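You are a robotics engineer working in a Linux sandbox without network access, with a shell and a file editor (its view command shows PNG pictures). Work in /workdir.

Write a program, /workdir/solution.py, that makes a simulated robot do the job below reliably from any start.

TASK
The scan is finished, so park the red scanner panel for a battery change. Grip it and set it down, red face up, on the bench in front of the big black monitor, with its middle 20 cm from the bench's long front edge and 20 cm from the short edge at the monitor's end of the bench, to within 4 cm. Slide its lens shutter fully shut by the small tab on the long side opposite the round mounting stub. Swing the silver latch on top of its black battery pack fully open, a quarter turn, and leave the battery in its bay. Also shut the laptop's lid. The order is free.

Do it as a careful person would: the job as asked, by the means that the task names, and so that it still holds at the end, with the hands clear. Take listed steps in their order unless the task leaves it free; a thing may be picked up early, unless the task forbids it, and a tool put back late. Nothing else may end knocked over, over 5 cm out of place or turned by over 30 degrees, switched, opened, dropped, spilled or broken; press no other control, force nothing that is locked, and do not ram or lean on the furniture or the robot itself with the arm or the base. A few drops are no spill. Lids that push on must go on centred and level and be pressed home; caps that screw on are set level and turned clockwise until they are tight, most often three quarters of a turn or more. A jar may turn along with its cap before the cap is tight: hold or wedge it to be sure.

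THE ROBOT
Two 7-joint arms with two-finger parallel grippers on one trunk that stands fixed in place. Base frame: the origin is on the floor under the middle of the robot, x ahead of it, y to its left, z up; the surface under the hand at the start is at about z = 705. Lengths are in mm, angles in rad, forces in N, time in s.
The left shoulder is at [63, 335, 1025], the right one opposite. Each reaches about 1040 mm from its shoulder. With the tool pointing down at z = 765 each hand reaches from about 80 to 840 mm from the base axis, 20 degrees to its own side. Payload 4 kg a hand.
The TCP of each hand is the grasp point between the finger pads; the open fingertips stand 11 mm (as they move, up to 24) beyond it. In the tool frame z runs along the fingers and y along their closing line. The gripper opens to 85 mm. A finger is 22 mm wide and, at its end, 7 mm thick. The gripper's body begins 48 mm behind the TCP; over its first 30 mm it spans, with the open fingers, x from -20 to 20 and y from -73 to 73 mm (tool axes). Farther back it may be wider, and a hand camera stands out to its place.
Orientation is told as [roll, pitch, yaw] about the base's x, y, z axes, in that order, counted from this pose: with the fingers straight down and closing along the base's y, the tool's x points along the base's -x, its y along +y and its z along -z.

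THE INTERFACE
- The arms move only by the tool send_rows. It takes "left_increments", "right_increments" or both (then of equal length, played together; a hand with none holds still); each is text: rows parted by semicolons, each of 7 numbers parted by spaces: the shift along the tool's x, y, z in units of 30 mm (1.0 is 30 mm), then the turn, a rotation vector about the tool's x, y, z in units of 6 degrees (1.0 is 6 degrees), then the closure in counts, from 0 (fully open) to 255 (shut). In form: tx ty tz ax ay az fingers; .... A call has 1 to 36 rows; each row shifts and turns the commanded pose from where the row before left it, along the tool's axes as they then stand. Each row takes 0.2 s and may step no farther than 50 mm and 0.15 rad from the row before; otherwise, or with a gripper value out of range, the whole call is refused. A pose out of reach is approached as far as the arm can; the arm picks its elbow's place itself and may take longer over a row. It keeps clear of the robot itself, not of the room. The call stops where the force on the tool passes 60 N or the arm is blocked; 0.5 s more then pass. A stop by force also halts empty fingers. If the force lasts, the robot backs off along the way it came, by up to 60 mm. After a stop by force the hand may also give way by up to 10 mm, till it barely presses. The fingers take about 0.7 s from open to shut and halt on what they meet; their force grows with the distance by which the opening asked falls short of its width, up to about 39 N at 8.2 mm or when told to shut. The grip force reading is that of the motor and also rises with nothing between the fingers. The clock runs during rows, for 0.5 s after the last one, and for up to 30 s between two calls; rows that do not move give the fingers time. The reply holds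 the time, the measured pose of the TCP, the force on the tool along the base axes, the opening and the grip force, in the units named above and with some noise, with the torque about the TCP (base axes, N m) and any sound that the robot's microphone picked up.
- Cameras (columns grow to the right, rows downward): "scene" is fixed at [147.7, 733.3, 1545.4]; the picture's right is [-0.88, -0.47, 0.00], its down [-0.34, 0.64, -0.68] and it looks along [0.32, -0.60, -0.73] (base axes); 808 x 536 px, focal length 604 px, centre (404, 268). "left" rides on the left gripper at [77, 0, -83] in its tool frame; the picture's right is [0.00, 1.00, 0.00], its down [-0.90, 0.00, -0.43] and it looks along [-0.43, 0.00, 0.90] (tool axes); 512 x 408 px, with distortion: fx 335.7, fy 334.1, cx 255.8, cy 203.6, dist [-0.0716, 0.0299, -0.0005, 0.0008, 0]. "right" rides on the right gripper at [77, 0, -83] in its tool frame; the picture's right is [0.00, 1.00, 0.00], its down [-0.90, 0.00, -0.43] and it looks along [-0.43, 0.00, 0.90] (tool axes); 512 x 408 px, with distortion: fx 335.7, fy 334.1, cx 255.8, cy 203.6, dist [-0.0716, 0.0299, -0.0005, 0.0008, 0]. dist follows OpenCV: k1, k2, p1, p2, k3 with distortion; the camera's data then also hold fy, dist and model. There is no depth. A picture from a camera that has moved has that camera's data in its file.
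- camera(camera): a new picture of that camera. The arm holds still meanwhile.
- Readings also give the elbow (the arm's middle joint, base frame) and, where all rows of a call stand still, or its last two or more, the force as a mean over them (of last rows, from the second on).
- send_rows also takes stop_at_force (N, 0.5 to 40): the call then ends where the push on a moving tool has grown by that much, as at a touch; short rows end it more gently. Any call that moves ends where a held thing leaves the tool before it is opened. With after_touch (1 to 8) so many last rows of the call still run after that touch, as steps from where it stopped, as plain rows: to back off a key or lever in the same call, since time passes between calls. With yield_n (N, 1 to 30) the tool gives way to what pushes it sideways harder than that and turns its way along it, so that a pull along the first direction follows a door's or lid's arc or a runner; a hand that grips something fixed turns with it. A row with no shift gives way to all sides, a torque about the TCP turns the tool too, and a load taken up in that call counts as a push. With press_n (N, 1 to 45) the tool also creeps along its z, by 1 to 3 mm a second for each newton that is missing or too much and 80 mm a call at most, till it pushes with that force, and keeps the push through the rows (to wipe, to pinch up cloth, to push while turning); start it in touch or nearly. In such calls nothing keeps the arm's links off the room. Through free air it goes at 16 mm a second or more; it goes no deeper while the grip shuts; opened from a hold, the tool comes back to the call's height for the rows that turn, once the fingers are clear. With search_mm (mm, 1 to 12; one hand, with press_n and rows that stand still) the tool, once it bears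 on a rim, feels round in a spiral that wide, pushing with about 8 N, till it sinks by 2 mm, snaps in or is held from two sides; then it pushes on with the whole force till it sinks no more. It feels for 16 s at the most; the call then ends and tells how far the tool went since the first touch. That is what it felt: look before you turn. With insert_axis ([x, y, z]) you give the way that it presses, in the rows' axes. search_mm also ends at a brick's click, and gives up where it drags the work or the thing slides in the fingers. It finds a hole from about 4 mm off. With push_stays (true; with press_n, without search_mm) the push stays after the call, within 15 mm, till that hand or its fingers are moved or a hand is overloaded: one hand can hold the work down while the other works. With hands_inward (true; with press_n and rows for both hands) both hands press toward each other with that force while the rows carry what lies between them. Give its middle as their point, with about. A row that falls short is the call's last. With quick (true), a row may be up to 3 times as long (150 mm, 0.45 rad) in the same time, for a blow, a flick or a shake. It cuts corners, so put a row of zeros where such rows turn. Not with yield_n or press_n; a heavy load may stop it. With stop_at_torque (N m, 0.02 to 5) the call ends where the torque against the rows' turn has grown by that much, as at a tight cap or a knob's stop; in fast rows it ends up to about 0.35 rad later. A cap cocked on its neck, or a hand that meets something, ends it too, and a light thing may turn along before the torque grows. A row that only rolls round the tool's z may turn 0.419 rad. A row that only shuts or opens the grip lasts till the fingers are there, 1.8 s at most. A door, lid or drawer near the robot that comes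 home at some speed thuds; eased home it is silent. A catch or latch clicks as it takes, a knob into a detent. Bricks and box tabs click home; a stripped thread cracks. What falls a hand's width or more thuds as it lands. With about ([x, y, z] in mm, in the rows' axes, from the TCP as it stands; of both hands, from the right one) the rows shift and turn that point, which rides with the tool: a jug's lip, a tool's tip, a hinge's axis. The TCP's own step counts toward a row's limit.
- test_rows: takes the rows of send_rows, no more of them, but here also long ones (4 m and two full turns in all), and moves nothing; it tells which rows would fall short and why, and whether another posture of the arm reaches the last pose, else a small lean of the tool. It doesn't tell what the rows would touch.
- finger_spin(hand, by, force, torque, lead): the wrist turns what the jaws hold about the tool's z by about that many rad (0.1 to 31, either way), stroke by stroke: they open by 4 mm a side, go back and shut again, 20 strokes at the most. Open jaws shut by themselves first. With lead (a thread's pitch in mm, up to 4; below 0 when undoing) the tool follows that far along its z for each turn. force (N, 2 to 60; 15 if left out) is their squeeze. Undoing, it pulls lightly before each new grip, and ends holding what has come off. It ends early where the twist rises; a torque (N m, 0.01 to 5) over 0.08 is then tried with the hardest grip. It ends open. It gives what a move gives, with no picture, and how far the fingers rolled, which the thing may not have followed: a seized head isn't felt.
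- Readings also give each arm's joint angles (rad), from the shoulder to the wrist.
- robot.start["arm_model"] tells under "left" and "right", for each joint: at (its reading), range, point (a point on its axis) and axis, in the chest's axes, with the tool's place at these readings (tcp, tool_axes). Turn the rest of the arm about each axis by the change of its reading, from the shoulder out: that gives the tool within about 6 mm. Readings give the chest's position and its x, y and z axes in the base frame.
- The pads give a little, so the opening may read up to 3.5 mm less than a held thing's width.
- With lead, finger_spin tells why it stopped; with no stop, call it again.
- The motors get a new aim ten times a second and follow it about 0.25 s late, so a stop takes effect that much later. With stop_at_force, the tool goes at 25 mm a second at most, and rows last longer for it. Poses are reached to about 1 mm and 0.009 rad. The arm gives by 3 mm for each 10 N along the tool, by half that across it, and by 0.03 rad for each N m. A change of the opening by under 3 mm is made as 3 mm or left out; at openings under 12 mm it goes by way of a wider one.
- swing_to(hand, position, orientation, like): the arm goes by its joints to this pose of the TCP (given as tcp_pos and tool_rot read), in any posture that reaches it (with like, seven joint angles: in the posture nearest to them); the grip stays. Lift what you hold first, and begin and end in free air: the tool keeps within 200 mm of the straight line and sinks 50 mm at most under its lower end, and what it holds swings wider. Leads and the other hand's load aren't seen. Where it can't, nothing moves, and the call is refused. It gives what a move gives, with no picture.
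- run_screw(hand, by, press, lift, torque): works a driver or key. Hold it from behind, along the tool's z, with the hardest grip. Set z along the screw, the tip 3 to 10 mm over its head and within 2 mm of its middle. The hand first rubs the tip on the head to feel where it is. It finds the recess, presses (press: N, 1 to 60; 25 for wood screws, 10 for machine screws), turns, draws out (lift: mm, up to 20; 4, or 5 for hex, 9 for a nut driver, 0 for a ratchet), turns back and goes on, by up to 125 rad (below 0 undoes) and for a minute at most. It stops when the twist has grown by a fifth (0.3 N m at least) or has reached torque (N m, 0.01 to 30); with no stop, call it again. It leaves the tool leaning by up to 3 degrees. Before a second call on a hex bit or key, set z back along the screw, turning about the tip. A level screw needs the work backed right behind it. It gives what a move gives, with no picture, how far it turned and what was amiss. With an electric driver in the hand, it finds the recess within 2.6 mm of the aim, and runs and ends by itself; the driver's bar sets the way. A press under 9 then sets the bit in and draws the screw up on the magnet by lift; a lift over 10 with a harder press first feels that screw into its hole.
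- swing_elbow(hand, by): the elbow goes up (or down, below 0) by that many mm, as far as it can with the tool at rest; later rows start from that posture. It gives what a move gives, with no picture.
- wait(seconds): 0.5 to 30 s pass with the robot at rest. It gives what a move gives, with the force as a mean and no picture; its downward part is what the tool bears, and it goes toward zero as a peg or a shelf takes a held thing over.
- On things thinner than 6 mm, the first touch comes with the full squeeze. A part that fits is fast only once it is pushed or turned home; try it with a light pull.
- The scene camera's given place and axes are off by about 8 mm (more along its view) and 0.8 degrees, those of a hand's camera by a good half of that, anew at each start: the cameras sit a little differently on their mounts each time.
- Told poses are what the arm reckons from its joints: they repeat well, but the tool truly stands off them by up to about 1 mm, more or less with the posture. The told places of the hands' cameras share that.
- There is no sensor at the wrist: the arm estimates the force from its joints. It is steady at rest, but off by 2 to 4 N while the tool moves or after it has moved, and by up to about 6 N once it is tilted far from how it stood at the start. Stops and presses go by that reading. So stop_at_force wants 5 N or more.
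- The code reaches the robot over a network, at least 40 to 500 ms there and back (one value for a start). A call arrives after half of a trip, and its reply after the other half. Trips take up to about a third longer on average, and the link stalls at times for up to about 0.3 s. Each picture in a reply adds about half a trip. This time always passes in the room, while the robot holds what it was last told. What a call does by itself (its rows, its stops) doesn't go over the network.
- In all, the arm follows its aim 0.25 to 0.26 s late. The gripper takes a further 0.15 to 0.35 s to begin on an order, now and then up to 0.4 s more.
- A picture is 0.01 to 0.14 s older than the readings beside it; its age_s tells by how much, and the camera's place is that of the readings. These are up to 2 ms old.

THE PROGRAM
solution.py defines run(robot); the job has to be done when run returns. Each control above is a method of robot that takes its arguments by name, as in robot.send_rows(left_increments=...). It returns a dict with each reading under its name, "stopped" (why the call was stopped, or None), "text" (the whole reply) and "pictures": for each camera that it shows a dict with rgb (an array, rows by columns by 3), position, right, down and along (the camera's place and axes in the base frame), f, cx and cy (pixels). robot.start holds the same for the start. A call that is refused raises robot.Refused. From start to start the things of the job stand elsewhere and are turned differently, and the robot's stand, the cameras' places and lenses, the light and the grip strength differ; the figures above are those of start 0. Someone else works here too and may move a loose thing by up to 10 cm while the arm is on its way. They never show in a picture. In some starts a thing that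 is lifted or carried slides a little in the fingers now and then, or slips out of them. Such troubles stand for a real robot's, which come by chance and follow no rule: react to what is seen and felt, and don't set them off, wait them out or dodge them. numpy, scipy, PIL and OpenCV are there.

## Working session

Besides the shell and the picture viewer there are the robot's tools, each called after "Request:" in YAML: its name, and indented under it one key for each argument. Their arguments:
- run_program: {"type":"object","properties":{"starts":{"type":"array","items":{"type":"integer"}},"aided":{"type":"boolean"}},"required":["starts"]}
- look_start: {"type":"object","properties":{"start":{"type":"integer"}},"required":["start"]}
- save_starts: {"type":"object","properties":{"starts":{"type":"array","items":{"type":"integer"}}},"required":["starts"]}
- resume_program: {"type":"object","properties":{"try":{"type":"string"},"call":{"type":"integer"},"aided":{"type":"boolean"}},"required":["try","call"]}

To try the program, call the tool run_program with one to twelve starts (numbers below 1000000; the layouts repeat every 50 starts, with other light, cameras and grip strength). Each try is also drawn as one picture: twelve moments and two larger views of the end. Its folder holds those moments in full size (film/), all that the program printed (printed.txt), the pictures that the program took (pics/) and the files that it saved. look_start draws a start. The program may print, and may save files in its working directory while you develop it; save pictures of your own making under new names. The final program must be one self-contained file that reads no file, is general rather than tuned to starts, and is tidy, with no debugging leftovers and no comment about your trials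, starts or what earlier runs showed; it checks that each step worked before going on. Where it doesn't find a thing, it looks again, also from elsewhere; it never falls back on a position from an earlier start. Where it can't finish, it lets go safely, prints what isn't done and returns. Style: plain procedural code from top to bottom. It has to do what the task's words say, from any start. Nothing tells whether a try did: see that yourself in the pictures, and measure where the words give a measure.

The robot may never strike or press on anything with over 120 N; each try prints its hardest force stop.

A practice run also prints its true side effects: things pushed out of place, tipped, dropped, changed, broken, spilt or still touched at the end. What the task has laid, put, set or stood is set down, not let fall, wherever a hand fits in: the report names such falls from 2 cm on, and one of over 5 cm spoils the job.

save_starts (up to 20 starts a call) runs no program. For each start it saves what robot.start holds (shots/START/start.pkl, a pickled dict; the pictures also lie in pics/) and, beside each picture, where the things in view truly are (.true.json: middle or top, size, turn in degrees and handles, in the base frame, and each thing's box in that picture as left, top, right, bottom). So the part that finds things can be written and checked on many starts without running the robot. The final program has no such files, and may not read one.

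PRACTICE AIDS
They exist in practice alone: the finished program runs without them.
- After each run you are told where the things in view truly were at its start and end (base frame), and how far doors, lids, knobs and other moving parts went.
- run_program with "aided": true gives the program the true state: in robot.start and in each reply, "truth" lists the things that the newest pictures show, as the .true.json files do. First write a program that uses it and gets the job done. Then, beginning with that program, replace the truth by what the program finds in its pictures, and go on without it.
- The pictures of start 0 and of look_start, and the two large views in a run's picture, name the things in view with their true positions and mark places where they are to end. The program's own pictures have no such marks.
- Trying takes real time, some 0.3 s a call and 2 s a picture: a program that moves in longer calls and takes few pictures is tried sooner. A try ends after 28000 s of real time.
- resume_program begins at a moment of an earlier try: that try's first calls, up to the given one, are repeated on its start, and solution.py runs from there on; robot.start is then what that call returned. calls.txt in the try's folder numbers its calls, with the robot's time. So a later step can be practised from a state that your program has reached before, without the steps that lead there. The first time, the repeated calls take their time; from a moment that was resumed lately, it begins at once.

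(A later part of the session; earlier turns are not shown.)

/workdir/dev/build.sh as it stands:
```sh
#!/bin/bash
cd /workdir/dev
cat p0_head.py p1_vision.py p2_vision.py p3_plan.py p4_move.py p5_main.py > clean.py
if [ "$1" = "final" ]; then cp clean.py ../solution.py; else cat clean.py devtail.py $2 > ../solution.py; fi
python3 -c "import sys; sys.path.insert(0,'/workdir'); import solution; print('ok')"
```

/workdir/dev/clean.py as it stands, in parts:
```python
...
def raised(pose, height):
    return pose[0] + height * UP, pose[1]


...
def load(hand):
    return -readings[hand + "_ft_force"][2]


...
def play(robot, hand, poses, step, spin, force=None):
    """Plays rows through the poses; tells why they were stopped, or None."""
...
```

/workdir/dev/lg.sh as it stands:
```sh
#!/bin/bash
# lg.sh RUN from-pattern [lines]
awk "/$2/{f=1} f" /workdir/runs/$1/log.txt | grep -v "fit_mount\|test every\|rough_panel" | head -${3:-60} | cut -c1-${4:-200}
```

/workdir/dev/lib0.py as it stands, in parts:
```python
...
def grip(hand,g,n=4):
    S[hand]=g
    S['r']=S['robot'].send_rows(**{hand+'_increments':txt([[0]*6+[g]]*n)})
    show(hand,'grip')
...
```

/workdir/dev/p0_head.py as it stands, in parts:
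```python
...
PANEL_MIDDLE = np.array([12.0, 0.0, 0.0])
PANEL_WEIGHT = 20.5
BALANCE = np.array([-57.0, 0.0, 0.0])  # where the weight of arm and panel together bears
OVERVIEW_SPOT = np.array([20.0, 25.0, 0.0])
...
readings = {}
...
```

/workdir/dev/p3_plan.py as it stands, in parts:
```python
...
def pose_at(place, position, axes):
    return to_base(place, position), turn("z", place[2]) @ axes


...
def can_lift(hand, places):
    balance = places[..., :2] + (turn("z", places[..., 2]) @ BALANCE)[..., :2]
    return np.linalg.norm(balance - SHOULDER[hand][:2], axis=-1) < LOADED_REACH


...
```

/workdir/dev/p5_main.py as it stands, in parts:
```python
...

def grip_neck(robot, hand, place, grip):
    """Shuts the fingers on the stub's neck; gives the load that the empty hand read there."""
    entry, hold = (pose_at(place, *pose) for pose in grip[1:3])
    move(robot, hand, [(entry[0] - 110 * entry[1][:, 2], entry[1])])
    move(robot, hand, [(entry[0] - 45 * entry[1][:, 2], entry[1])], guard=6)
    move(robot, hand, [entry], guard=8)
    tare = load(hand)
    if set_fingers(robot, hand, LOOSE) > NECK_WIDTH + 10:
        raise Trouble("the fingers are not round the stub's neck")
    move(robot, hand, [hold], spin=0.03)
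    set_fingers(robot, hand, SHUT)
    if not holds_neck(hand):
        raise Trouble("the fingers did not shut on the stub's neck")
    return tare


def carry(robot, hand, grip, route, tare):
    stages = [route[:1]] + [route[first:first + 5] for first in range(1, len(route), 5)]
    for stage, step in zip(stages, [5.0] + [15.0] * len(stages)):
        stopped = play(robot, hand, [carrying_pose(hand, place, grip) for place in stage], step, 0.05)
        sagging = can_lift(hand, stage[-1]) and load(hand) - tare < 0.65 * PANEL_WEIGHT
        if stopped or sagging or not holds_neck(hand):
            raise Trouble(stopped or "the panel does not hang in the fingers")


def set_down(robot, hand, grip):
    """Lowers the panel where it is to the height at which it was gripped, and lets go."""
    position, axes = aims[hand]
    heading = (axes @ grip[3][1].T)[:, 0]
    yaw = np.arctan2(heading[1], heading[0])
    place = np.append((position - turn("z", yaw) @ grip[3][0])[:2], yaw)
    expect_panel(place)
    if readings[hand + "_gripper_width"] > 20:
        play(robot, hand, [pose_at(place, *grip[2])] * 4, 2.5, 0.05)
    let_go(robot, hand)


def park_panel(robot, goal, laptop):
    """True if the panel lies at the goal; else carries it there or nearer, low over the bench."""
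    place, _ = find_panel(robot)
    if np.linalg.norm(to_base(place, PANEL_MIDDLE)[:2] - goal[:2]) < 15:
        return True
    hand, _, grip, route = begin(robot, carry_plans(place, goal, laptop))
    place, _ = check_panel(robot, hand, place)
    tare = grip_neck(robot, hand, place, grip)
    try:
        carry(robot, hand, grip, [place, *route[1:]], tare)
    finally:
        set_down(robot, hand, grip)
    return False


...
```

View /workdir/runs/011_start24/film.png

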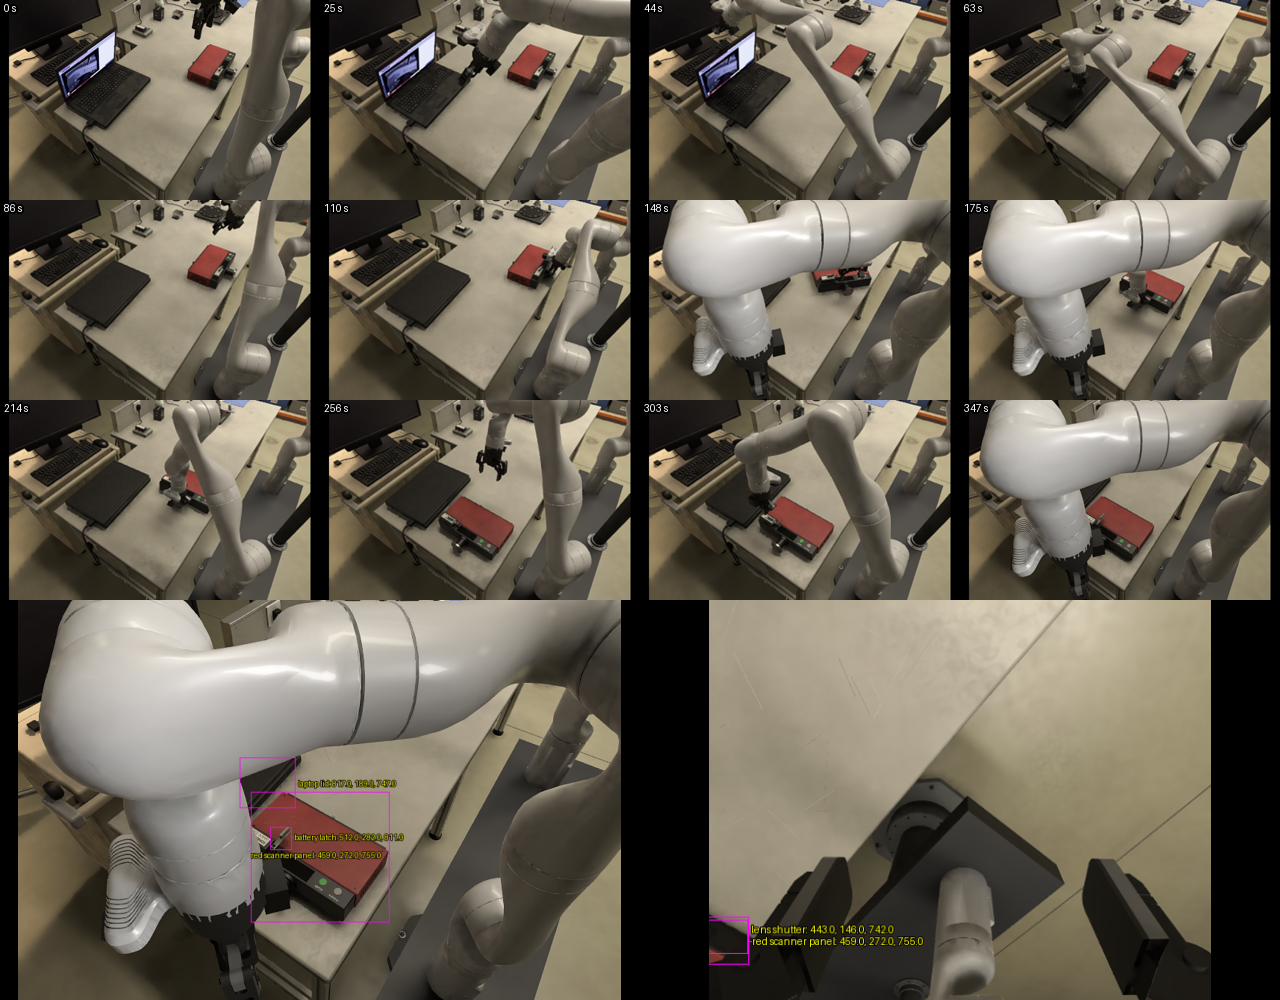

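```bash
cd /workdir/dev && python3 - <<'EOF'
s=open('p5_main.py').read()
s=s.replace("""        play(robot, hand, [pose_at(place, *grip[2])] * 4, 2.5, 0.05)
""","""        play(robot, hand, [pose_at(place, *grip[2])] * 4, 2.5, 0.05, np.clip(load(hand), 0, 25) + 10)
""")
open('p5_main.py','w').write(s)
EOF
./build.sh
cat > sm.py <<'EOF'
import sys,glob,re
for d in sorted(glob.glob('/workdir/runs/%s_*'%sys.argv[1])):
    L=open(d+'/log.txt').read().split('\n')
    print(d.split('/')[-1],len(L),'lines')
    for l in L:
        if 'TROUBLE' in l or 'REFUSED' in l or 'fall short' in l or 'heard' in l or (re.search(r'(fit_\w+|rough_panel|tab_position) None',l)) or ('stopped in' in l and 'as much as was asked' not in l): print('   ',l[:230])
EOF
```

```text
ok
```

Request:
run_program:
  starts: [0,1,2,3,5,6,9,11,14,16]
  aided: true

```text
start 0: the program ran to its end; ended at 222 s after 90 calls; force stops 0; side effects: none; picture: runs/012_start0/film.png
truly, at the start (base frame, mm): red scanner panel middle [379.0, -99.0, 755.0], turned -163.0 degrees; bench space in front of the monitor top [470.0, 230.0, 705.0], turned -90.0 degrees; lens shutter middle [265.0, -155.0, 742.0], slid to 34.0 (shut 0.0, open 34.0); battery latch middle [446.0, -167.0, 811.0], turned to 0.0 degrees (shut 0.0, open 90.0); laptop lid middle [920.0, 143.0, 877.0], turned to 75.0 degrees (shut 0.0, open 110.0); battery pack middle [452.0, -186.0, 789.0], turned -163.0 degrees; scanner power key middle [382.0, 30.0, 775.0], slid to -0.0 (shut 0.0, open 2.0); scanner scan key middle [394.0, -9.0, 775.0], slid to -0.0 (shut 0.0, open 2.0)
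truly, at the end (base frame, mm): red scanner panel middle [459.0, 226.0, 755.0], turned -89.0 degrees; lens shutter middle [447.0, 100.0, 742.0], slid to 0.0 (shut 0.0, open 34.0); battery latch middle [512.0, 239.0, 811.0], turned to 90.0 degrees (shut 0.0, open 90.0); laptop lid middle [817.0, 139.0, 747.0], turned to -0.0 degrees (shut 0.0, open 110.0)
truly, parts that move: lens shutter slides from 0 (shut) to 34 (open) mm: 34 at the start, -0 to 34 on the way, 0 at the end; battery latch turns from 0 (shut) to 90 (open) degrees: 0 at the start, 0 to 90 on the way, 90 at the end; laptop lid turns from 0 (shut) to 110 (open) degrees: 75 at the start, -0 to 75 on the way, -0 at the end; scanner power key slides from 0 (shut) to 2 (open) mm: -0 at the start, -0 to -0 on the way, -0 at the end; scanner scan key slides from 0 (shut) to 2 (open) mm: -0 at the start, -0 to -0 on the way, -0 at the end; laptop space key slides from 0 (shut) to 2 (open) mm: -0 at the start, -0 to -0 on the way, -0 at the end; laptop enter key slides from 0 (shut) to 2 (open) mm: -0 at the start, -0 to -0 on the way, -0 at the end; laptop escape key slides from 0 (shut) to 2 (open) mm: -0 at the start, -0 to -0 on the way, -0 at the end
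All done.

start 1: the program ran to its end; ended at 270 s after 109 calls; force stops 0; side effects: none; picture: runs/012_start1/film.png
truly, at the start (base frame, mm): red scanner panel middle [429.0, -340.0, 755.0], turned 179.0 degrees; bench space in front of the monitor top [420.0, 280.0, 705.0], turned -90.0 degrees; lens shutter middle [304.0, -359.0, 742.0], slid to 34.0 (shut 0.0, open 34.0); battery latch middle [473.0, -426.0, 811.0], turned to 0.0 degrees (shut 0.0, open 90.0); laptop lid middle [870.0, 193.0, 877.0], turned to 75.0 degrees (shut 0.0, open 110.0)
truly, at the end (base frame, mm): red scanner panel middle [413.0, 249.0, 755.0], turned 90.0 degrees; lens shutter middle [426.0, 375.0, 742.0], slid to 0.0 (shut 0.0, open 34.0); battery latch middle [360.0, 237.0, 811.0], turned to 90.0 degrees (shut 0.0, open 90.0); laptop lid middle [767.0, 189.0, 747.0], turned to -0.0 degrees (shut 0.0, open 110.0)
truly, parts that move: lens shutter slides from 0 (shut) to 34 (open) mm: 34 at the start, -0 to 34 on the way, 0 at the end; battery latch turns from 0 (shut) to 90 (open) degrees: 0 at the start, 0 to 90 on the way, 90 at the end; laptop lid turns from 0 (shut) to 110 (open) degrees: 75 at the start, -0 to 75 on the way, -0 at the end; laptop space key slides from 0 (shut) to 2 (open) mm: -0 at the start, -0 to -0 on the way, -0 at the end; laptop enter key slides from 0 (shut) to 2 (open) mm: -0 at the start, -0 to -0 on the way, -0 at the end; laptop escape key slides from 0 (shut) to 2 (open) mm: -0 at the start, -0 to -0 on the way, -0 at the end; laptop power key slides from 0 (shut) to 2 (open) mm: -0 at the start, -0 to -0 on the way, -0 at the end; monitor power key slides from 0 (shut) to 2 (open) mm: -0 at the start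, -0 to -0 on the way, -0 at the end
All done.

start 2: the program ran to its end; ended at 312 s after 109 calls; force stops 0; side effects: none; picture: runs/012_start2/film.png
truly, at the start (base frame, mm): red scanner panel middle [403.0, -170.0, 755.0], turned 179.0 degrees; bench space in front of the monitor top [420.0, 330.0, 705.0], turned -90.0 degrees; lens shutter middle [278.0, -188.0, 742.0], slid to 34.0 (shut 0.0, open 34.0); battery latch middle [447.0, -255.0, 811.0], turned to 0.0 degrees (shut 0.0, open 90.0); laptop lid middle [870.0, 243.0, 877.0], turned to 75.0 degrees (shut 0.0, open 110.0); battery pack middle [446.0, -275.0, 789.0], turned 179.0 degrees
truly, at the end (base frame, mm): red scanner panel middle [415.0, 298.0, 755.0], turned 90.0 degrees; lens shutter middle [428.0, 424.0, 742.0], slid to 0.0 (shut 0.0, open 34.0); battery latch middle [363.0, 286.0, 811.0], turned to 90.0 degrees (shut 0.0, open 90.0); laptop lid middle [767.0, 239.0, 747.0], turned to -0.0 degrees (shut 0.0, open 110.0)
truly, parts that move: lens shutter slides from 0 (shut) to 34 (open) mm: 34 at the start, -0 to 34 on the way, 0 at the end; battery latch turns from 0 (shut) to 90 (open) degrees: 0 at the start, 0 to 90 on the way, 90 at the end; laptop lid turns from 0 (shut) to 110 (open) degrees: 75 at the start, -0 to 75 on the way, -0 at the end; scanner power key slides from 0 (shut) to 2 (open) mm: -0 at the start, -0 to -0 on the way, -0 at the end; laptop space key slides from 0 (shut) to 2 (open) mm: -0 at the start, -0 to -0 on the way, -0 at the end; laptop enter key slides from 0 (shut) to 2 (open) mm: -0 at the start, -0 to -0 on the way, -0 at the end; laptop escape key slides from 0 (shut) to 2 (open) mm: -0 at the start, -0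 to -0 on the way, -0 at the end; laptop power key slides from 0 (shut) to 2 (open) mm: -0 at the start, -0 to -0 on the way, -0 at the end
All done.

start 3: the program ran to its end; ended at 280 s after 109 calls; force stops 0; side effects: none; picture: runs/012_start3/film.png
truly, at the start (base frame, mm): red scanner panel middle [383.0, -206.0, 755.0], turned 88.0 degrees; bench space in front of the monitor top [420.0, 280.0, 705.0], turned -90.0 degrees; lens shutter middle [366.0, -79.0, 742.0], slid to 34.0 (shut 0.0, open 34.0); battery latch middle [297.0, -247.0, 811.0], turned to 0.0 degrees (shut 0.0, open 90.0); laptop lid middle [870.0, 193.0, 877.0], turned to 75.0 degrees (shut 0.0, open 110.0); battery pack middle [277.0, -247.0, 789.0], turned 88.0 degrees; scanner scan key middle [464.0, -248.0, 775.0], slid to -0.0 (shut 0.0, open 2.0); scanner power key middle [504.0, -249.0, 775.0], slid to -0.0 (shut 0.0, open 2.0)
truly, at the end (base frame, mm): red scanner panel middle [414.0, 246.0, 755.0], turned 90.0 degrees; lens shutter middle [427.0, 372.0, 742.0], slid to -0.0 (shut 0.0, open 34.0); battery latch middle [361.0, 234.0, 811.0], turned to 90.0 degrees (shut 0.0, open 90.0); laptop lid middle [767.0, 189.0, 747.0], turned to -0.0 degrees (shut 0.0, open 110.0)
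truly, parts that move: lens shutter slides from 0 (shut) to 34 (open) mm: 34 at the start, -0 to 34 on the way, -0 at the end; battery latch turns from 0 (shut) to 90 (open) degrees: 0 at the start, 0 to 90 on the way, 90 at the end; laptop lid turns from 0 (shut) to 110 (open) degrees: 75 at the start, -0 to 75 on the way, -0 at the end; scanner scan key slides from 0 (shut) to 2 (open) mm: -0 at the start, -0 to -0 on the way, -0 at the end; scanner power key slides from 0 (shut) to 2 (open) mm: -0 at the start, -0 to -0 on the way, -0 at the end; laptop space key slides from 0 (shut) to 2 (open) mm: -0 at the start, -0 to -0 on the way, -0 at the end; laptop enter key slides from 0 (shut) to 2 (open) mm: -0 at the start, -0 to -0 on the way, -0 at the end; laptop escape key slides from 0 (shut) to 2 (open) mm: -0 at the start, -0 to -0 on the way, -0 at the end
All done.

start 5: the program ran to its end; ended at 309 s after 127 calls; force stops 0; side effects: none; picture: runs/012_start5/film.png
truly, at the start (base frame, mm): red scanner panel middle [463.0, -345.0, 755.0], turned -107.0 degrees; bench space in front of the monitor top [420.0, 280.0, 705.0], turned -90.0 degrees; lens shutter middle [446.0, -471.0, 742.0], slid to 34.0 (shut 0.0, open 34.0); battery latch middle [557.0, -327.0, 811.0], turned to 0.0 degrees (shut 0.0, open 90.0); laptop lid middle [870.0, 194.0, 877.0], turned to 75.0 degrees (shut 0.0, open 110.0); scanner power key middle [358.0, -271.0, 775.0], slid to -0.0 (shut 0.0, open 2.0); scanner scan key middle [396.0, -283.0, 775.0], slid to -0.0 (shut 0.0, open 2.0); battery pack middle [576.0, -333.0, 789.0], turned -107.0 degrees
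truly, at the end (base frame, mm): red scanner panel middle [411.0, 273.0, 755.0], turned -90.0 degrees; lens shutter middle [397.0, 148.0, 742.0], slid to -0.0 (shut 0.0, open 34.0); battery latch middle [464.0, 285.0, 811.0], turned to 90.0 degrees (shut 0.0, open 90.0); laptop lid middle [767.0, 189.0, 747.0], turned to -0.0 degrees (shut 0.0, open 110.0)
truly, parts that move: lens shutter slides from 0 (shut) to 34 (open) mm: 34 at the start, -0 to 34 on the way, -0 at the end; battery latch turns from 0 (shut) to 90 (open) degrees: 0 at the start, 0 to 90 on the way, 90 at the end; laptop lid turns from 0 (shut) to 110 (open) degrees: 75 at the start, -0 to 75 on the way, -0 at the end; scanner power key slides from 0 (shut) to 2 (open) mm: -0 at the start, -0 to -0 on the way, -0 at the end; scanner scan key slides from 0 (shut) to 2 (open) mm: -0 at the start, -0 to -0 on the way, -0 at the end; laptop space key slides from 0 (shut) to 2 (open) mm: -0 at the start, -0 to -0 on the way, -0 at the end; laptop enter key slides from 0 (shut) to 2 (open) mm: -0 at the start, -0 to -0 on the way, -0 at the end; laptop escape key slides from 0 (shut) to 2 (open) mm: -0 at the start, -0 to -0 on the way, -0 at the end
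park_panel: the panel does not hang in the fingers
All done.

start 6: the program ran to its end; ended at 231 s after 90 calls; force stops 0; side effects: none; picture: runs/012_start6/film.png
truly, at the start (base frame, mm): red scanner panel middle [461.0, -285.0, 755.0], turned -98.0 degrees; bench space in front of the monitor top [420.0, 230.0, 705.0], turned -90.0 degrees; lens shutter middle [464.0, -412.0, 742.0], slid to 34.0 (shut 0.0, open 34.0); battery latch middle [552.0, -253.0, 811.0], turned to 0.0 degrees (shut 0.0, open 90.0); laptop lid middle [870.0, 144.0, 877.0], turned to 75.0 degrees (shut 0.0, open 110.0)
truly, at the end (base frame, mm): red scanner panel middle [412.0, 194.0, 755.0], turned 80.0 degrees; lens shutter middle [447.0, 315.0, 742.0], slid to 0.0 (shut 0.0, open 34.0); battery latch middle [358.0, 191.0, 811.0], turned to 90.0 degrees (shut 0.0, open 90.0); laptop lid middle [767.0, 139.0, 747.0], turned to -0.0 degrees (shut 0.0, open 110.0)
truly, parts that move: lens shutter slides from 0 (shut) to 34 (open) mm: 34 at the start, -0 to 34 on the way, 0 at the end; battery latch turns from 0 (shut) to 90 (open) degrees: 0 at the start, 0 to 90 on the way, 90 at the end; laptop lid turns from 0 (shut) to 110 (open) degrees: 75 at the start, -0 to 75 on the way, -0 at the end; laptop space key slides from 0 (shut) to 2 (open) mm: -0 at the start, -0 to -0 on the way, -0 at the end; laptop enter key slides from 0 (shut) to 2 (open) mm: -0 at the start, -0 to -0 on the way, -0 at the end; laptop escape key slides from 0 (shut) to 2 (open) mm: -0 at the start, -0 to -0 on the way, -0 at the end; laptop power key slides from 0 (shut) to 2 (open) mm: -0 at the start, -0 to -0 on the way, -0 at the end; keyboard enter key slides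 from 0 (shut) to 2 (open) mm: -0 at the start, -0 to -0 on the way, -0 at the end
All done.

start 9: the program ran to its end; ended at 217 s after 88 calls; force stops 0; side effects: none; picture: runs/012_start9/film.png
truly, at the start (base frame, mm): red scanner panel middle [349.0, -166.0, 755.0], turned -79.0 degrees; bench space in front of the monitor top [420.0, 280.0, 705.0], turned -90.0 degrees; lens shutter middle [394.0, -285.0, 742.0], slid to 34.0 (shut 0.0, open 34.0); battery latch middle [423.0, -106.0, 811.0], turned to 0.0 degrees (shut 0.0, open 90.0); laptop lid middle [870.0, 193.0, 877.0], turned to 75.0 degrees (shut 0.0, open 110.0); battery pack middle [443.0, -102.0, 789.0], turned -79.0 degrees; scanner scan key middle [261.0, -144.0, 775.0], slid to -0.0 (shut 0.0, open 2.0); scanner power key middle [222.0, -152.0, 775.0], slid to -0.0 (shut 0.0, open 2.0)
truly, at the end (base frame, mm): red scanner panel middle [417.0, 278.0, 755.0], turned -91.0 degrees; lens shutter middle [402.0, 153.0, 742.0], slid to 0.0 (shut 0.0, open 34.0); battery latch middle [470.0, 289.0, 811.0], turned to 90.0 degrees (shut 0.0, open 90.0); laptop lid middle [767.0, 189.0, 747.0], turned to -0.0 degrees (shut 0.0, open 110.0)
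truly, parts that move: lens shutter slides from 0 (shut) to 34 (open) mm: 34 at the start, -0 to 34 on the way, 0 at the end; battery latch turns from 0 (shut) to 90 (open) degrees: 0 at the start, 0 to 90 on the way, 90 at the end; laptop lid turns from 0 (shut) to 110 (open) degrees: 75 at the start, -0 to 75 on the way, -0 at the end; scanner scan key slides from 0 (shut) to 2 (open) mm: -0 at the start, -0 to -0 on the way, -0 at the end; scanner power key slides from 0 (shut) to 2 (open) mm: -0 at the start, -0 to -0 on the way, -0 at the end; laptop space key slides from 0 (shut) to 2 (open) mm: -0 at the start, -0 to -0 on the way, -0 at the end; laptop enter key slides from 0 (shut) to 2 (open) mm: -0 at the start, -0 to -0 on the way, -0 at the end; laptop escape key slides from 0 (shut) to 2 (open) mm: -0 at the start, -0 to -0 on the way, -0 at the end
All done.

start 11: the program ran to its end; ended at 317 s after 126 calls; force stops 0; side effects: none; picture: runs/012_start11/film.png
truly, at the start (base frame, mm): red scanner panel middle [389.0, -235.0, 754.0], turned 74.0 degrees; bench space in front of the monitor top [470.0, 230.0, 705.0], turned -90.0 degrees; lens shutter middle [404.0, -108.0, 745.0], slid to 34.0 (shut 0.0, open 34.0); battery latch middle [294.0, -256.0, 807.0], turned to 0.0 degrees (shut 0.0, open 90.0); laptop lid middle [920.0, 144.0, 877.0], turned to 75.0 degrees (shut 0.0, open 110.0); battery pack middle [275.0, -250.0, 785.0], turned 74.0 degrees
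truly, at the end (base frame, mm): red scanner panel middle [459.0, 197.0, 755.0], turned 91.0 degrees; lens shutter middle [470.0, 323.0, 742.0], slid to 0.0 (shut 0.0, open 34.0); battery latch middle [406.0, 184.0, 811.0], turned to 90.0 degrees (shut 0.0, open 90.0); laptop lid middle [817.0, 139.0, 747.0], turned to -0.0 degrees (shut 0.0, open 110.0)
truly, parts that move: lens shutter slides from 0 (shut) to 34 (open) mm: 34 at the start, -0 to 34 on the way, 0 at the end; battery latch turns from 0 (shut) to 90 (open) degrees: 0 at the start, 0 to 90 on the way, 90 at the end; laptop lid turns from 0 (shut) to 110 (open) degrees: 75 at the start, -0 to 75 on the way, -0 at the end; laptop space key slides from 0 (shut) to 2 (open) mm: -0 at the start, -0 to -0 on the way, -0 at the end; laptop enter key slides from 0 (shut) to 2 (open) mm: -0 at the start, -0 to -0 on the way, -0 at the end; laptop escape key slides from 0 (shut) to 2 (open) mm: -0 at the start, -0 to -0 on the way, -0 at the end; keyboard enter key slides from 0 (shut) to 2 (open) mm: -0 at the start, -0 to -0 on the way, -0 at the end; laptop power key slides from 0 (shut) to 2 (open) mm: -0 at the start, -0 to -0 on the way, -0 at the end
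park_panel: the panel does not hang in the fingers
All done.

start 14: the program ran to its end; ended at 225 s after 88 calls; force stops 0; side effects: none; picture: runs/012_start14/film.png
truly, at the start (base frame, mm): red scanner panel middle [344.0, -68.0, 755.0], turned 9.0 degrees; bench space in front of the monitor top [420.0, 280.0, 705.0], turned -90.0 degrees; lens shutter middle [465.0, -29.0, 742.0], slid to 34.0 (shut 0.0, open 34.0); battery latch middle [287.0, 9.0, 811.0], turned to 0.0 degrees (shut 0.0, open 90.0); laptop lid middle [870.0, 193.0, 877.0], turned to 75.0 degrees (shut 0.0, open 110.0); scanner scan key middle [317.0, -155.0, 775.0], slid to -0.0 (shut 0.0, open 2.0); scanner power key middle [323.0, -195.0, 775.0], slid to -0.0 (shut 0.0, open 2.0); battery pack middle [284.0, 29.0, 789.0], turned 9.0 degrees
truly, at the end (base frame, mm): red scanner panel middle [417.0, 244.0, 755.0], turned 90.0 degrees; lens shutter middle [430.0, 369.0, 742.0], slid to 0.0 (shut 0.0, open 34.0); battery latch middle [364.0, 231.0, 811.0], turned to 90.0 degrees (shut 0.0, open 90.0); laptop lid middle [767.0, 189.0, 747.0], turned to -0.0 degrees (shut 0.0, open 110.0)
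truly, parts that move: lens shutter slides from 0 (shut) to 34 (open) mm: 34 at the start, -0 to 34 on the way, 0 at the end; battery latch turns from 0 (shut) to 90 (open) degrees: 0 at the start, 0 to 90 on the way, 90 at the end; laptop lid turns from 0 (shut) to 110 (open) degrees: 75 at the start, -0 to 75 on the way, -0 at the end; scanner scan key slides from 0 (shut) to 2 (open) mm: -0 at the start, -0 to -0 on the way, -0 at the end; scanner power key slides from 0 (shut) to 2 (open) mm: -0 at the start, -0 to -0 on the way, -0 at the end; laptop space key slides from 0 (shut) to 2 (open) mm: -0 at the start, -0 to -0 on the way, -0 at the end; laptop enter key slides from 0 (shut) to 2 (open) mm: -0 at the start, -0 to -0 on the way, -0 at the end; laptop escape key slides from 0 (shut) to 2 (open) mm: -0 at the start, -0 to -0 on the way, -0 at the end
All done.

start 16: the program ran to its end; ended at 216 s after 88 calls; force stops 0; side effects: none; picture: runs/012_start16/film.png
truly, at the start (base frame, mm): red scanner panel middle [390.0, -219.0, 755.0], turned -15.0 degrees; bench space in front of the monitor top [470.0, 230.0, 705.0], turned -90.0 degrees; battery latch middle [369.0, -126.0, 811.0], turned to 0.0 degrees (shut 0.0, open 90.0); laptop lid middle [920.0, 143.0, 877.0], turned to 75.0 degrees (shut 0.0, open 110.0); battery pack middle [374.0, -106.0, 789.0], turned -15.0 degrees; scanner scan key middle [330.0, -288.0, 775.0], slid to -0.0 (shut 0.0, open 2.0)
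truly, at the end (base frame, mm): red scanner panel middle [464.0, 223.0, 755.0], turned -90.0 degrees; lens shutter middle [451.0, 98.0, 742.0], slid to 0.0 (shut 0.0, open 34.0); battery latch middle [516.0, 236.0, 811.0], turned to 90.0 degrees (shut 0.0, open 90.0); laptop lid middle [817.0, 139.0, 747.0], turned to -0.0 degrees (shut 0.0, open 110.0)
truly, parts that move: battery latch turns from 0 (shut) to 90 (open) degrees: 0 at the start, 0 to 90 on the way, 90 at the end; laptop lid turns from 0 (shut) to 110 (open) degrees: 75 at the start, -0 to 75 on the way, -0 at the end; scanner scan key slides from 0 (shut) to 2 (open) mm: -0 at the start, -0 to -0 on the way, -0 at the end; laptop space key slides from 0 (shut) to 2 (open) mm: -0 at the start, -0 to -0 on the way, -0 at the end; laptop enter key slides from 0 (shut) to 2 (open) mm: -0 at the start, -0 to -0 on the way, -0 at the end; laptop escape key slides from 0 (shut) to 2 (open) mm: -0 at the start, -0 to -0 on the way, -0 at the end; laptop power key slides from 0 (shut) to 2 (open) mm: -0 at the start, -0 to -0 on the way, -0 at the end; keyboard enter key slides from 0 (shut) to 2 (open) mm: -0 at the start, -0 to -0 on the way, -0 at the end
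All done.
```

```bash
cd /workdir && python3 dev/sm.py 012; for s in 5 11; do echo "--- $s"; grep -B9 -A6 TROUBLE runs/012_start$s/log.txt | grep -v "fit_mount\|rough" | cut -c1-200; done; echo; dev/lg.sh 012_start6 "== park_panel" 16
```

```text
012_start0 172 lines
      79.3     fit_panel None
     192.7   send_ left [526.4, 234.8, 837.1] [-0.01, -0.001, 1.579] F[0.3, -1.1, 1.6] T[0.27, -0.1, -0.05] w0.0 q[ 0.2  0.6 -0.   1.7  0.   0.8  1.3] 7 stopped in row 13 (left hand): the force on the tool changed by as much as was as
012_start1 195 lines
     240.0   send_ left [343.7, 242.1, 836.1] [-0.009, -0.002, -1.587] F[-2.2, 1.9, 2.5] T[-0.22, -0.13, 0.05] w0.0 q[ 0.3  0.4  0.   2.3 -0.   0.5 -1.8] 7 stopped in row 14 (left hand): the force on the tool changed by as much as was
012_start11 219 lines
     127.9 TROUBLE park_panel the panel does not hang in the fingers
     287.4   send_ left [393.0, 184.8, 836.6] [-0.005, 0.002, -1.559] F[-0.8, 0.1, -1.1] T[-0.09, -0.01, -0.14] w0.0 q[ 0.4  0.5  0.   2.1 -0.   0.6 -2. ] 7 stopped in row 13 (left hand): the force on the tool changed by as much as wa
012_start14 167 lines
     195.3   send_ left [350.3, 236.5, 836.6] [-0.005, 0.0, -1.574] F[-1.6, -0.2, 3.0] T[-0.06, -0.16, 0.15] w0.0 q[ 0.3  0.4  0.   2.3 -0.   0.5 -1.9] 7 stopped in row 12 (left hand): the force on the tool changed by as much as was a
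012_start16 167 lines
     184.1   send_ left [530.7, 229.4, 836.8] [-0.008, 0.004, 1.572] F[1.0, 0.3, -0.5] T[0.27, 0.18, -0.22] w0.0 q[ 0.2  0.6  0.   1.7 -0.   0.8  1.4] 7 stopped in row 12 (left hand): the force on the tool changed by as much as was as
012_start2 195 lines
     280.7   send_ left [347.5, 294.2, 836.3] [-0.003, 0.0, -1.577] F[-2.9, -0.3, -0.2] T[-0.05, -0.34, 0.0] w0.0 q[ 0.1  0.3  0.   2.3 -0.   0.5 -1.7] 7 stopped in row 13 (left hand): the force on the tool changed by as much as was a
012_start3 195 lines
     252.0   send_ left [346.2, 240.8, 836.6] [-0.005, 0.002, -1.579] F[-1.6, -0.5, 0.8] T[-0.27, 0.01, -0.08] w0.0 q[ 0.3  0.4  0.   2.3 -0.   0.5 -1.9] 7 stopped in row 15 (left hand): the force on the tool changed by as much as was
012_start5 220 lines
      79.2     fit_panel None
     178.7 TROUBLE park_panel the panel does not hang in the fingers
     284.2   send_ left [478.3, 279.1, 836.8] [-0.01, 0.002, 1.562] F[-0.1, 1.6, -1.5] T[-0.04, -0.12, 0.03] w0.0 q[ 0.1  0.5 -0.   1.9  0.   0.7  1.4] 7 stopped in row 14 (left hand): the force on the tool changed by as much as was a
012_start6 169 lines
     205.5   send_ left [344.4, 198.1, 836.6] [-0.005, 0.002, -1.743] F[-0.9, 0.3, -0.5] T[0.04, -0.04, -0.1] w0.0 q[ 0.4  0.4  0.   2.2 -0.   0.5 -1.8] 7 stopped in row 12 (left hand): the force on the tool changed by as much as was 
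012_start9 167 lines
     189.9   send_ left [483.9, 284.2, 837.1] [-0.003, -0.002, 1.555] F[0.8, -0.7, 0.2] T[0.13, 0.19, 0.11] w0.0 q[0.1 0.5 0.  1.9 0.  0.7 1.5] 7 stopped in row 15 (left hand): the force on the tool changed by as much as was asked; th
--- 5
 160.2   send_ left [391.0, 36.7, 736.7] [-0.002, -0.224, -1.578] F[-0.4, 1.7, -0.1] T[-0.16, -0.09, -0.04] w44.1 q[ 0.4  0.8 -0.2  2.  -0.2  0.2 -2. ]   
 161.9   send_ left [389.1, 36.4, 736.4] [-0.003, -0.227, -1.58] F[-4.3, 0.6, -1.1] T[-0.15, -0.67, 0.19] w37.2 q[ 0.4  0.8 -0.2  2.  -0.2  0.2 -2. ]   
 164.4   send_ left [390.2, 37.3, 761.7] [0.0, -0.255, -1.583] F[-1.9, 4.8, -13.3] T[0.28, -0.09, -0.16] w38.0 q[ 0.4  0.7 -0.3  2.  -0.2  0.3 -2. ]   
 167.0   send_ left [386.8, 116.2, 767.2] [0.003, -0.279, -1.58] F[0.4, -2.3, -13.9] T[0.14, -0.49, -0.08] w38.0 q[ 0.1  0.7 -0.4  2.2 -0.2  0.2 -1.8]   
 169.6   send_ left [387.5, 196.9, 767.4] [0.005, -0.286, -1.585] F[0.4, -3.7, -12.5] T[-0.61, -0.12, -0.34] w38.0 q[-0.2  0.7 -0.4  2.2 -0.1  0.2 -1.6]   
 172.2   send_ left [386.6, 279.5, 766.3] [0.005, -0.288, -1.583] F[-1.3, -1.9, -11.8] T[-0.08, -0.73, -0.34] w38.0 q[-0.5  0.7 -0.5  2.2  0.   0.3 -1.5]   
 174.5   send_ left [386.9, 281.5, 757.2] [-0.004, -0.262, -1.581] F[-1.3, 1.9, -10.6] T[-0.19, -0.74, -0.05] w38.0 q[-0.4  0.7 -0.4  2.2  0.   0.3 -1.5] 21.8 stopped in row 8 (left hand): the force o
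 176.5   send_ left [385.5, 280.5, 757.2] [-0.002, -0.257, -1.576] F[-0.3, 1.8, -0.9] T[-0.29, -0.18, -0.13] w85.1 q[-0.4  0.7 -0.4  2.2  0.   0.3 -1.5]   
 178.7   send_ left [384.7, 279.2, 904.8] [0.0, -0.255, -1.576] F[-0.1, 1.0, -0.2] T[-0.06, -0.22, -0.07] w85.1 q[-0.5  0.3 -0.5  2.1 -0.1  0.8 -1.5]   
 178.7 TROUBLE park_panel the panel does not hang in the fingers
 178.7 == park_panel
 182.6   swing left [376.9, 167.6, 1047.1] [0.003, 0.445, 3.14] F[0.2, 0.8, -0.9] T[0.02, -0.27, 0.04] w85.1 q[ 0.6 -0.1 -0.1  2.1  0.4  0.9 -0.9]   
 182.6   camera 9 left truth [386. 190. 755.] -91.0 0 [34.  0. -0.]
 182.6     fit_panel [383.7 188.  -90.7]
--- 11
 109.2   send_ right [365.2, -327.8, 737.6] [0.155, -0.071, 1.276] F[-1.0, 0.2, 0.9] T[-0.16, -0.08, 0.16] w44.0 q[-0.1  0.7 -0.   2.2 -0.2  0.4 -1.6]   
 111.1   send_ right [365.5, -327.2, 738.3] [0.161, -0.227, 1.251] F[-0.3, 0.2, 1.6] T[-0.23, -0.1, 0.11] w44.0 q[-0.4  0.7 -0.2  2.2 -0.2  0.4 -1.4]   
 113.0   send_ right [363.9, -326.3, 738.7] [0.162, -0.227, 1.258] F[-1.4, 2.0, 0.8] T[-0.65, -0.19, 0.32] w37.2 q[-0.4  0.7 -0.2  2.2 -0.2  0.4 -1.4]   
 115.1   send_ right [365.1, -327.2, 767.8] [0.162, -0.236, 1.245] F[-2.0, 1.6, -14.4] T[-1.33, -0.01, -0.18] w37.5 q[-0.4  0.7 -0.3  2.2 -0.2  0.4 -1.5]   
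 117.7   send_ right [393.8, -254.3, 768.5] [0.168, -0.241, 1.335] F[-0.4, -3.3, -13.1] T[-1.31, 0.27, 0.32] w37.5 q[-0.2  0.7 -0.3  2.1 -0.2  0.5 -1.6]   
 119.3   send_ right [400.6, -182.1, 767.9] [0.171, -0.25, 1.403] F[-0.9, -3.8, -9.0] T[-0.2, -0.49, 0.05] w37.5 q[-0.   0.7 -0.3  2.1 -0.3  0.5 -1.7]   
 122.6   send_ right [400.5, -182.6, 751.0] [0.159, -0.227, 1.417] F[-0.9, -3.7, -4.8] T[-0.01, 0.05, 0.7] w37.5 q[ 0.   0.7 -0.2  2.1 -0.3  0.4 -1.7] 19.0 stopped in row 13 (right hand): the force on
 125.5   send_ right [400.1, -182.2, 753.3] [0.162, -0.214, 1.421] F[-0.1, -0.6, 2.0] T[-0.14, -0.05, 0.1] w85.2 q[ 0.   0.7 -0.2  2.1 -0.3  0.5 -1.7]   
 127.9   send_ right [400.5, -181.0, 902.5] [0.159, -0.223, 1.403] F[-0.2, 0.3, 0.0] T[-0.09, 0.11, 0.05] w85.2 q[ 0.1  0.4 -0.2  1.9 -0.3  0.9 -1.8]   
 127.9 TROUBLE park_panel the panel does not hang in the fingers
 127.9 == park_panel
 131.6   swing right [361.2, -48.8, 1047.5] [-0.004, 0.445, 2.616] F[1.0, -0.1, -2.5] T[-0.25, 0.09, -0.13] w85.2 q[ 1.1  0.2 -0.   1.7  0.5  1.3 -1.8]   
 131.6   camera 7 right truth [410. -92. 755.] 84.0 0 [34.  0. -0.]
 131.6     fit_panel [411.9 -92.2  83.3]

  70.2 == park_panel
  75.0   swing left [390.8, -233.3, 1047.4] [-0.004, 0.443, 2.618] F[3.4, -0.7, -2.6] T[0.11, 0.53, -0.03] w85.2 q[ 1.2  0.6 -0.   1.1  0.3  1.1 -0.7]   
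  75.0   camera 4 left truth [ 461. -285.  755.] -98.0 0 [34.  0. -0.]
  75.0     fit_panel [ 461.7 -287.6  -98.1]
  78.7   swing left [453.1, -293.7, 1047.2] [-0.002, 0.443, 2.618] F[-0.8, -0.4, -0.6] T[0.04, 0.06, -0.01] w85.2 q[ 1.1  0.8 -0.   0.7  0.3  1.3 -0.6]   
  78.7   camera 5 left truth [ 461. -285.  755.] -98.0 0 [34.  0. -0.]
  78.7     fit_panel [ 461.3 -288.1  -98.2]
  86.9   swing left [289.4, 600.4, 1169.6] [0.005, 0.003, -2.265] F[0.5, -0.1, -0.3] T[0.1, 0.09, -0.04] w85.2 q[-0.8  0.1  0.1  1.4 -0.   1.7  0. ]   
  90.7   swing right [476.4, -181.2, 934.7] [-0.002, -0.068, -1.714] F[0.1, -1.7, 0.5] T[0.57, -0.06, 0.03] w85.2 q[ 0.4  0.4 -0.   1.7  0.1  1.1  1. ]   
  90.7   camera 6 right truth [ 461. -285.  755.] -98.0 0 [34.  0. -0.]
  90.7     fit_panel [ 460.9 -283.3  -98.2]
  94.3   send_ right [475.0, -183.4, 845.0] [-0.002, -0.068, -1.716] F[0.5, -0.7, -0.7] T[0.21, -0.01, -0.04] w85.2 q[ 0.4  0.6 -0.   1.8  0.1  0.8  1. ]   
  97.6   send_ right [474.3, -188.1, 780.5] [0.0, -0.066, -1.715] F[0.2, -1.1, 0.4] T[0.45, 0.06, 0.01] w85.2 q[ 0.4  0.7 -0.   1.8  0.1  0.6  1. ] 6  
 100.0   send_ right [474.2, -191.1, 735.6] [0.0, -0.066, -1.715] F[-0.5, -0.6, 0.0] T[0.12, -0.05, -0.09] w85.2 q[ 0.4  0.8 -0.   1.9  0.1  0.5  1. ] 8  
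 101.8   send_ right [474.0, -191.3, 735.5] [0.0, -0.066, -1.715] F[-0.4, -0.5, 0.0] T[0.11, -0.05, -0.09] w44.0 q[ 0.4  0.8 -0.   1.9  0.1  0.5  1. ]   
 103.6   send_ right [474.1, -192.7, 737.0] [-0.002, -0.223, -1.717] F[-0.9, -2.2, 1.6] T[0.3, 0.25, -0.22] w44.0 q[0.5 0.8 0.1 1.8 0.2 0.7 0.8]   
```

```bash
cd /workdir && cat > dev/cs.py <<'EOF'
import sys,glob,re,numpy as np
for pat in sys.argv[1:]:
  for d in sorted(glob.glob('/workdir/runs/%s_*'%pat)):
    L=open(d+'/log.txt').read().split('\n'); rows=[]
    for l in L:
        m=re.search(r'send_ (\w+) (\[.*?\]) (\[.*?\]) F(\[.*?\]) T(\[.*?\]) w([\d.]+)',l)
        if m: rows.append((m[1],eval(m[2]),eval(m[3]),eval(m[4]),eval(m[5]),float(m[6]),'stopped' in l))
    i=0
    while i<len(rows):
        if 40<rows[i][5]<50 and 33<rows[i+1][5]<40:
            tare=rows[i-2][3][2]; j=i+2; s=f"{d.split('/')[-1]:12s} {rows[i][0]:5s} tare {tare:4.1f} lean F{np.linalg.norm(rows[i][3]):.0f} shut F{np.linalg.norm(rows[i+1][3]):.0f} z{rows[i+1][1][2]:.0f}:"
            while j<len(rows) and rows[j][5]<40:
                s+=f" {-rows[j][3][2]:.0f}/{np.hypot(*rows[j][4][:2]):.1f}"; j+=1
            print(s,f"down z{rows[j-1][1][2]:.0f}", 'STOP' if rows[j-1][6] else ''); i=j
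        i+=1
        if i>=len(rows)-1: break
EOF
python3 dev/cs.py 011 012
```

```text
011_start10  left  tare -0.6 lean F1 shut F1 z740: 1/0.8 -2/0.5 22/2.3 20/2.3 21/2.2 8/0.3 down z745 
011_start24  left  tare -0.5 lean F3 shut F6 z740: -4/0.4 1/0.4 -34/0.6 down z759 
011_start24  right tare  1.3 lean F3 shut F6 z737: 22/2.3 20/1.8 22/2.1 21/2.3 20/2.2 9/0.4 down z739 
011_start24  left  tare -0.3 lean F3 shut F4 z737: 21/2.2 22/2.0 22/2.1 20/2.2 22/2.0 2/0.7 down z743 
011_start7   right tare  0.3 lean F4 shut F5 z736: 17/1.6 20/2.0 18/2.4 21/1.9 21/2.3 12/0.8 down z740 
011_start7   left  tare  0.5 lean F11 shut F17 z740: 19/2.1 18/2.1 19/2.3 20/2.3 20/2.5 2/0.4 down z743 
012_start0   left  tare  2.3 lean F3 shut F4 z737: 22/2.4 20/2.5 20/2.4 20/2.3 20/2.5 12/0.8 down z739 
012_start1   right tare  1.5 lean F3 shut F5 z737: 20/2.2 21/2.3 21/2.2 21/2.2 21/2.3 10/1.0 down z743 
012_start1   left  tare  2.3 lean F7 shut F12 z739: 20/2.5 21/2.3 21/2.4 20/2.6 21/2.3 8/1.2 down z741 
012_start11  right tare  1.4 lean F2 shut F3 z739: 14/1.3 13/1.3 9/0.5 5/0.1 down z751 STOP
012_start11  right tare  1.0 lean F4 shut F7 z738: 18/2.3 20/2.5 20/2.3 20/2.4 20/2.4 8/1.0 down z740 
012_start11  left  tare  1.3 lean F2 shut F6 z737: 22/2.3 21/2.1 21/1.9 22/2.3 22/2.6 12/0.9 down z739 
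012_start14  left  tare  0.9 lean F3 shut F4 z736: 17/1.9 19/2.0 20/2.2 19/2.3 18/2.3 11/1.0 down z737 
012_start16  left  tare -0.2 lean F4 shut F5 z738: -2/0.3 20/2.3 22/2.4 20/2.3 22/2.6 11/1.1 down z739 
012_start2   right tare -0.7 lean F4 shut F7 z737: 26/2.3 21/2.5 21/2.2 21/2.4 20/2.3 14/1.1 down z740 
012_start2   left  tare  2.3 lean F4 shut F4 z737: 20/2.1 20/2.1 21/2.3 20/2.2 21/2.3 13/0.8 down z740 
012_start3   right tare  1.4 lean F5 shut F8 z737: 20/2.1 20/2.2 20/2.1 20/2.1 20/2.4 12/0.9 down z739 
012_start3   left  tare  0.2 lean F3 shut F7 z738: 23/2.4 23/2.1 22/2.4 23/2.2 22/2.4 11/0.5 down z740 
012_start5   right tare  0.3 lean F4 shut F6 z737: 22/2.5 22/2.0 22/2.4 20/2.4 19/2.4 13/1.4 down z739 
012_start5   left  tare  1.3 lean F2 shut F4 z736: 13/0.3 14/0.5 12/0.6 12/0.7 11/0.8 down z757 STOP
012_start5   left  tare  0.2 lean F1 shut F7 z736: 23/2.1 22/1.9 22/1.9 22/1.9 22/2.1 21/1.8 down z737 
012_start6   right tare  0.0 lean F3 shut F5 z737: 19/2.4 20/2.0 20/1.8 21/2.2 22/2.1 9/0.3 down z743 
012_start9   left  tare -0.4 lean F6 shut F7 z739: 19/2.1 20/2.2 22/2.2 22/2.1 21/2.3 -4/0.7 down z745 
```

```bash
cd /workdir/dev && python3 - <<'EOF'
s=open('p5_main.py').read()
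s=s.replace('''def grip_neck(robot, hand, place, grip):
    """Shuts the fingers on the stub's neck; gives the load that the empty hand read there."""
''','''def bears_panel(hand):
    """Whether the hand feels the panel's whole weight and moment."""
    moment = np.hypot(*readings[hand + "_torque"][:2])
    return load(hand) / PANEL_WEIGHT + moment / PANEL_MOMENT > 1.4


def grip_neck(robot, hand, place, grip):
''')
s=s.replace("    tare = load(hand)\n","").replace("    return tare\n","").replace(", route, tare):",", route):").replace("tare = grip_neck","grip_neck").replace("*route[1:]], tare)","*route[1:]])")
s=s.replace("""        sagging = can_lift(hand, stage[-1]) and load(hand) - tare < 0.65 * PANEL_WEIGHT
""","""        sagging = can_lift(hand, stage[-1]) and not bears_panel(hand)
""")
s=s.replace("""        play(robot, hand, [pose_at(place, *grip[2])] * 4, 2.5, 0.05, np.clip(load(hand), 0, 25) + 10)
""","""        unloaded = raised(pose_at(place, *grip[2]), -3)
        play(robot, hand, [unloaded] * 4, 2.5, 0.05, np.clip(load(hand), 0, 25) + 10)
""")
open('p5_main.py','w').write(s)
s=open('p0_head.py').read()
s=s.replace("PANEL_WEIGHT = 20.5\n","PANEL_WEIGHT, PANEL_MOMENT = 20.5, 2.2  # N, and N m about the stub's neck\n")
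open('p0_head.py','w').write(s)
s=open('sm.py').read()
s=s.replace("'as much as was asked' not in l","'changed by' not in l")
open('sm.py','w').write(s)
EOF
./build.sh; grep -A22 "TROUBLE" ../runs/012_start5/log.txt | tail -9 | cut -c1-200; grep -A28 "TROUBLE" ../runs/012_start5/log.txt | tail -6 | cut -c1-200
```

```text
ok
 195.9   send_ left [387.2, 281.4, 735.7] [-0.005, -0.068, -1.584] F[0.5, 1.0, 0.2] T[-0.19, -0.03, -0.04] w85.1 q[ 0.   0.7 -0.   2.2 -0.2  0.2 -1.5] 8  
 197.9   send_ left [387.6, 281.4, 736.1] [-0.003, -0.068, -1.584] F[-0.1, 1.2, -0.4] T[-0.21, -0.08, -0.07] w44.1 q[ 0.   0.7 -0.   2.2 -0.2  0.2 -1.5]   
 199.7   send_ left [388.6, 280.3, 736.0] [0.003, -0.223, -1.59] F[-0.8, -0.2, -0.8] T[-0.04, -0.25, -0.1] w44.1 q[-0.3  0.7 -0.3  2.2 -0.2  0.2 -1.3]   
 201.7   send_ left [386.7, 280.5, 735.9] [-0.004, -0.225, -1.585] F[-6.4, 0.8, 1.1] T[-0.4, -0.72, 0.1] w37.2 q[-0.3  0.7 -0.3  2.2 -0.2  0.2 -1.3]   
 203.9   send_ left [388.3, 281.1, 767.3] [0.005, -0.246, -1.583] F[-0.9, 0.3, -22.9] T[2.12, 0.07, -0.12] w37.2 q[-0.3  0.6 -0.3  2.2 -0.2  0.3 -1.3]   
 205.7   send_ left [386.6, 302.4, 766.6] [0.007, -0.278, -1.585] F[-1.9, 1.9, -22.3] T[1.9, -0.18, -0.01] w37.2 q[-0.4  0.7 -0.3  2.2 -0.2  0.3 -1.2]   
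 207.5   send_ left [387.1, 323.0, 766.2] [0.003, -0.281, -1.574] F[-1.1, 2.4, -21.7] T[1.89, -0.1, 0.04] w37.2 q[-0.4  0.6 -0.2  2.2 -0.4  0.4 -1. ]   
 209.8   send_ left [385.8, 340.9, 766.2] [0.005, -0.279, -1.578] F[-0.1, 2.3, -22.2] T[1.92, 0.09, -0.1] w37.2 q[-0.4  0.6 -0.2  2.2 -0.4  0.4 -0.9]   
 211.4   send_ left [409.6, 361.4, 765.5] [0.005, -0.278, -1.569] F[-0.6, 0.4, -22.2] T[2.12, 0.09, -0.07] w37.2 q[-0.5  0.7 -0.2  2.1 -0.4  0.5 -0.9]   
 215.2   send_ left [410.3, 361.6, 737.0] [0.005, -0.26, -1.569] F[-0.6, 1.9, -20.6] T[1.75, 0.09, -0.27] w37.2 q[-0.4  0.7 -0.2  2.1 -0.4  0.4 -0.9] 32.2  
 218.9   send_ left [410.1, 363.5, 737.6] [0.005, -0.26, -1.573] F[0.0, 0.3, -1.0] T[-0.07, -0.12, -0.11] w85.1 q[-0.4  0.7 -0.2  2.1 -0.4  0.4 -0.9]   
 222.1   send_ left [410.9, 361.8, 904.9] [0.002, -0.227, -1.572] F[-1.3, 0.5, 0.2] T[0.02, -0.27, -0.11] w85.1 q[-0.3  0.3 -0.   2.  -0.3  0.9 -1.1]   
 222.1     park_panel False
 222.1 == park_panel
 225.2   swing left [406.5, 232.0, 1046.9] [-0.002, 0.443, -2.618] F[-0.3, 1.3, -0.3] T[-0.02, -0.02, 0.03] w85.1 q[ 0.5 -0.  -0.1  2.   0.5  1.  -1.3]   
```

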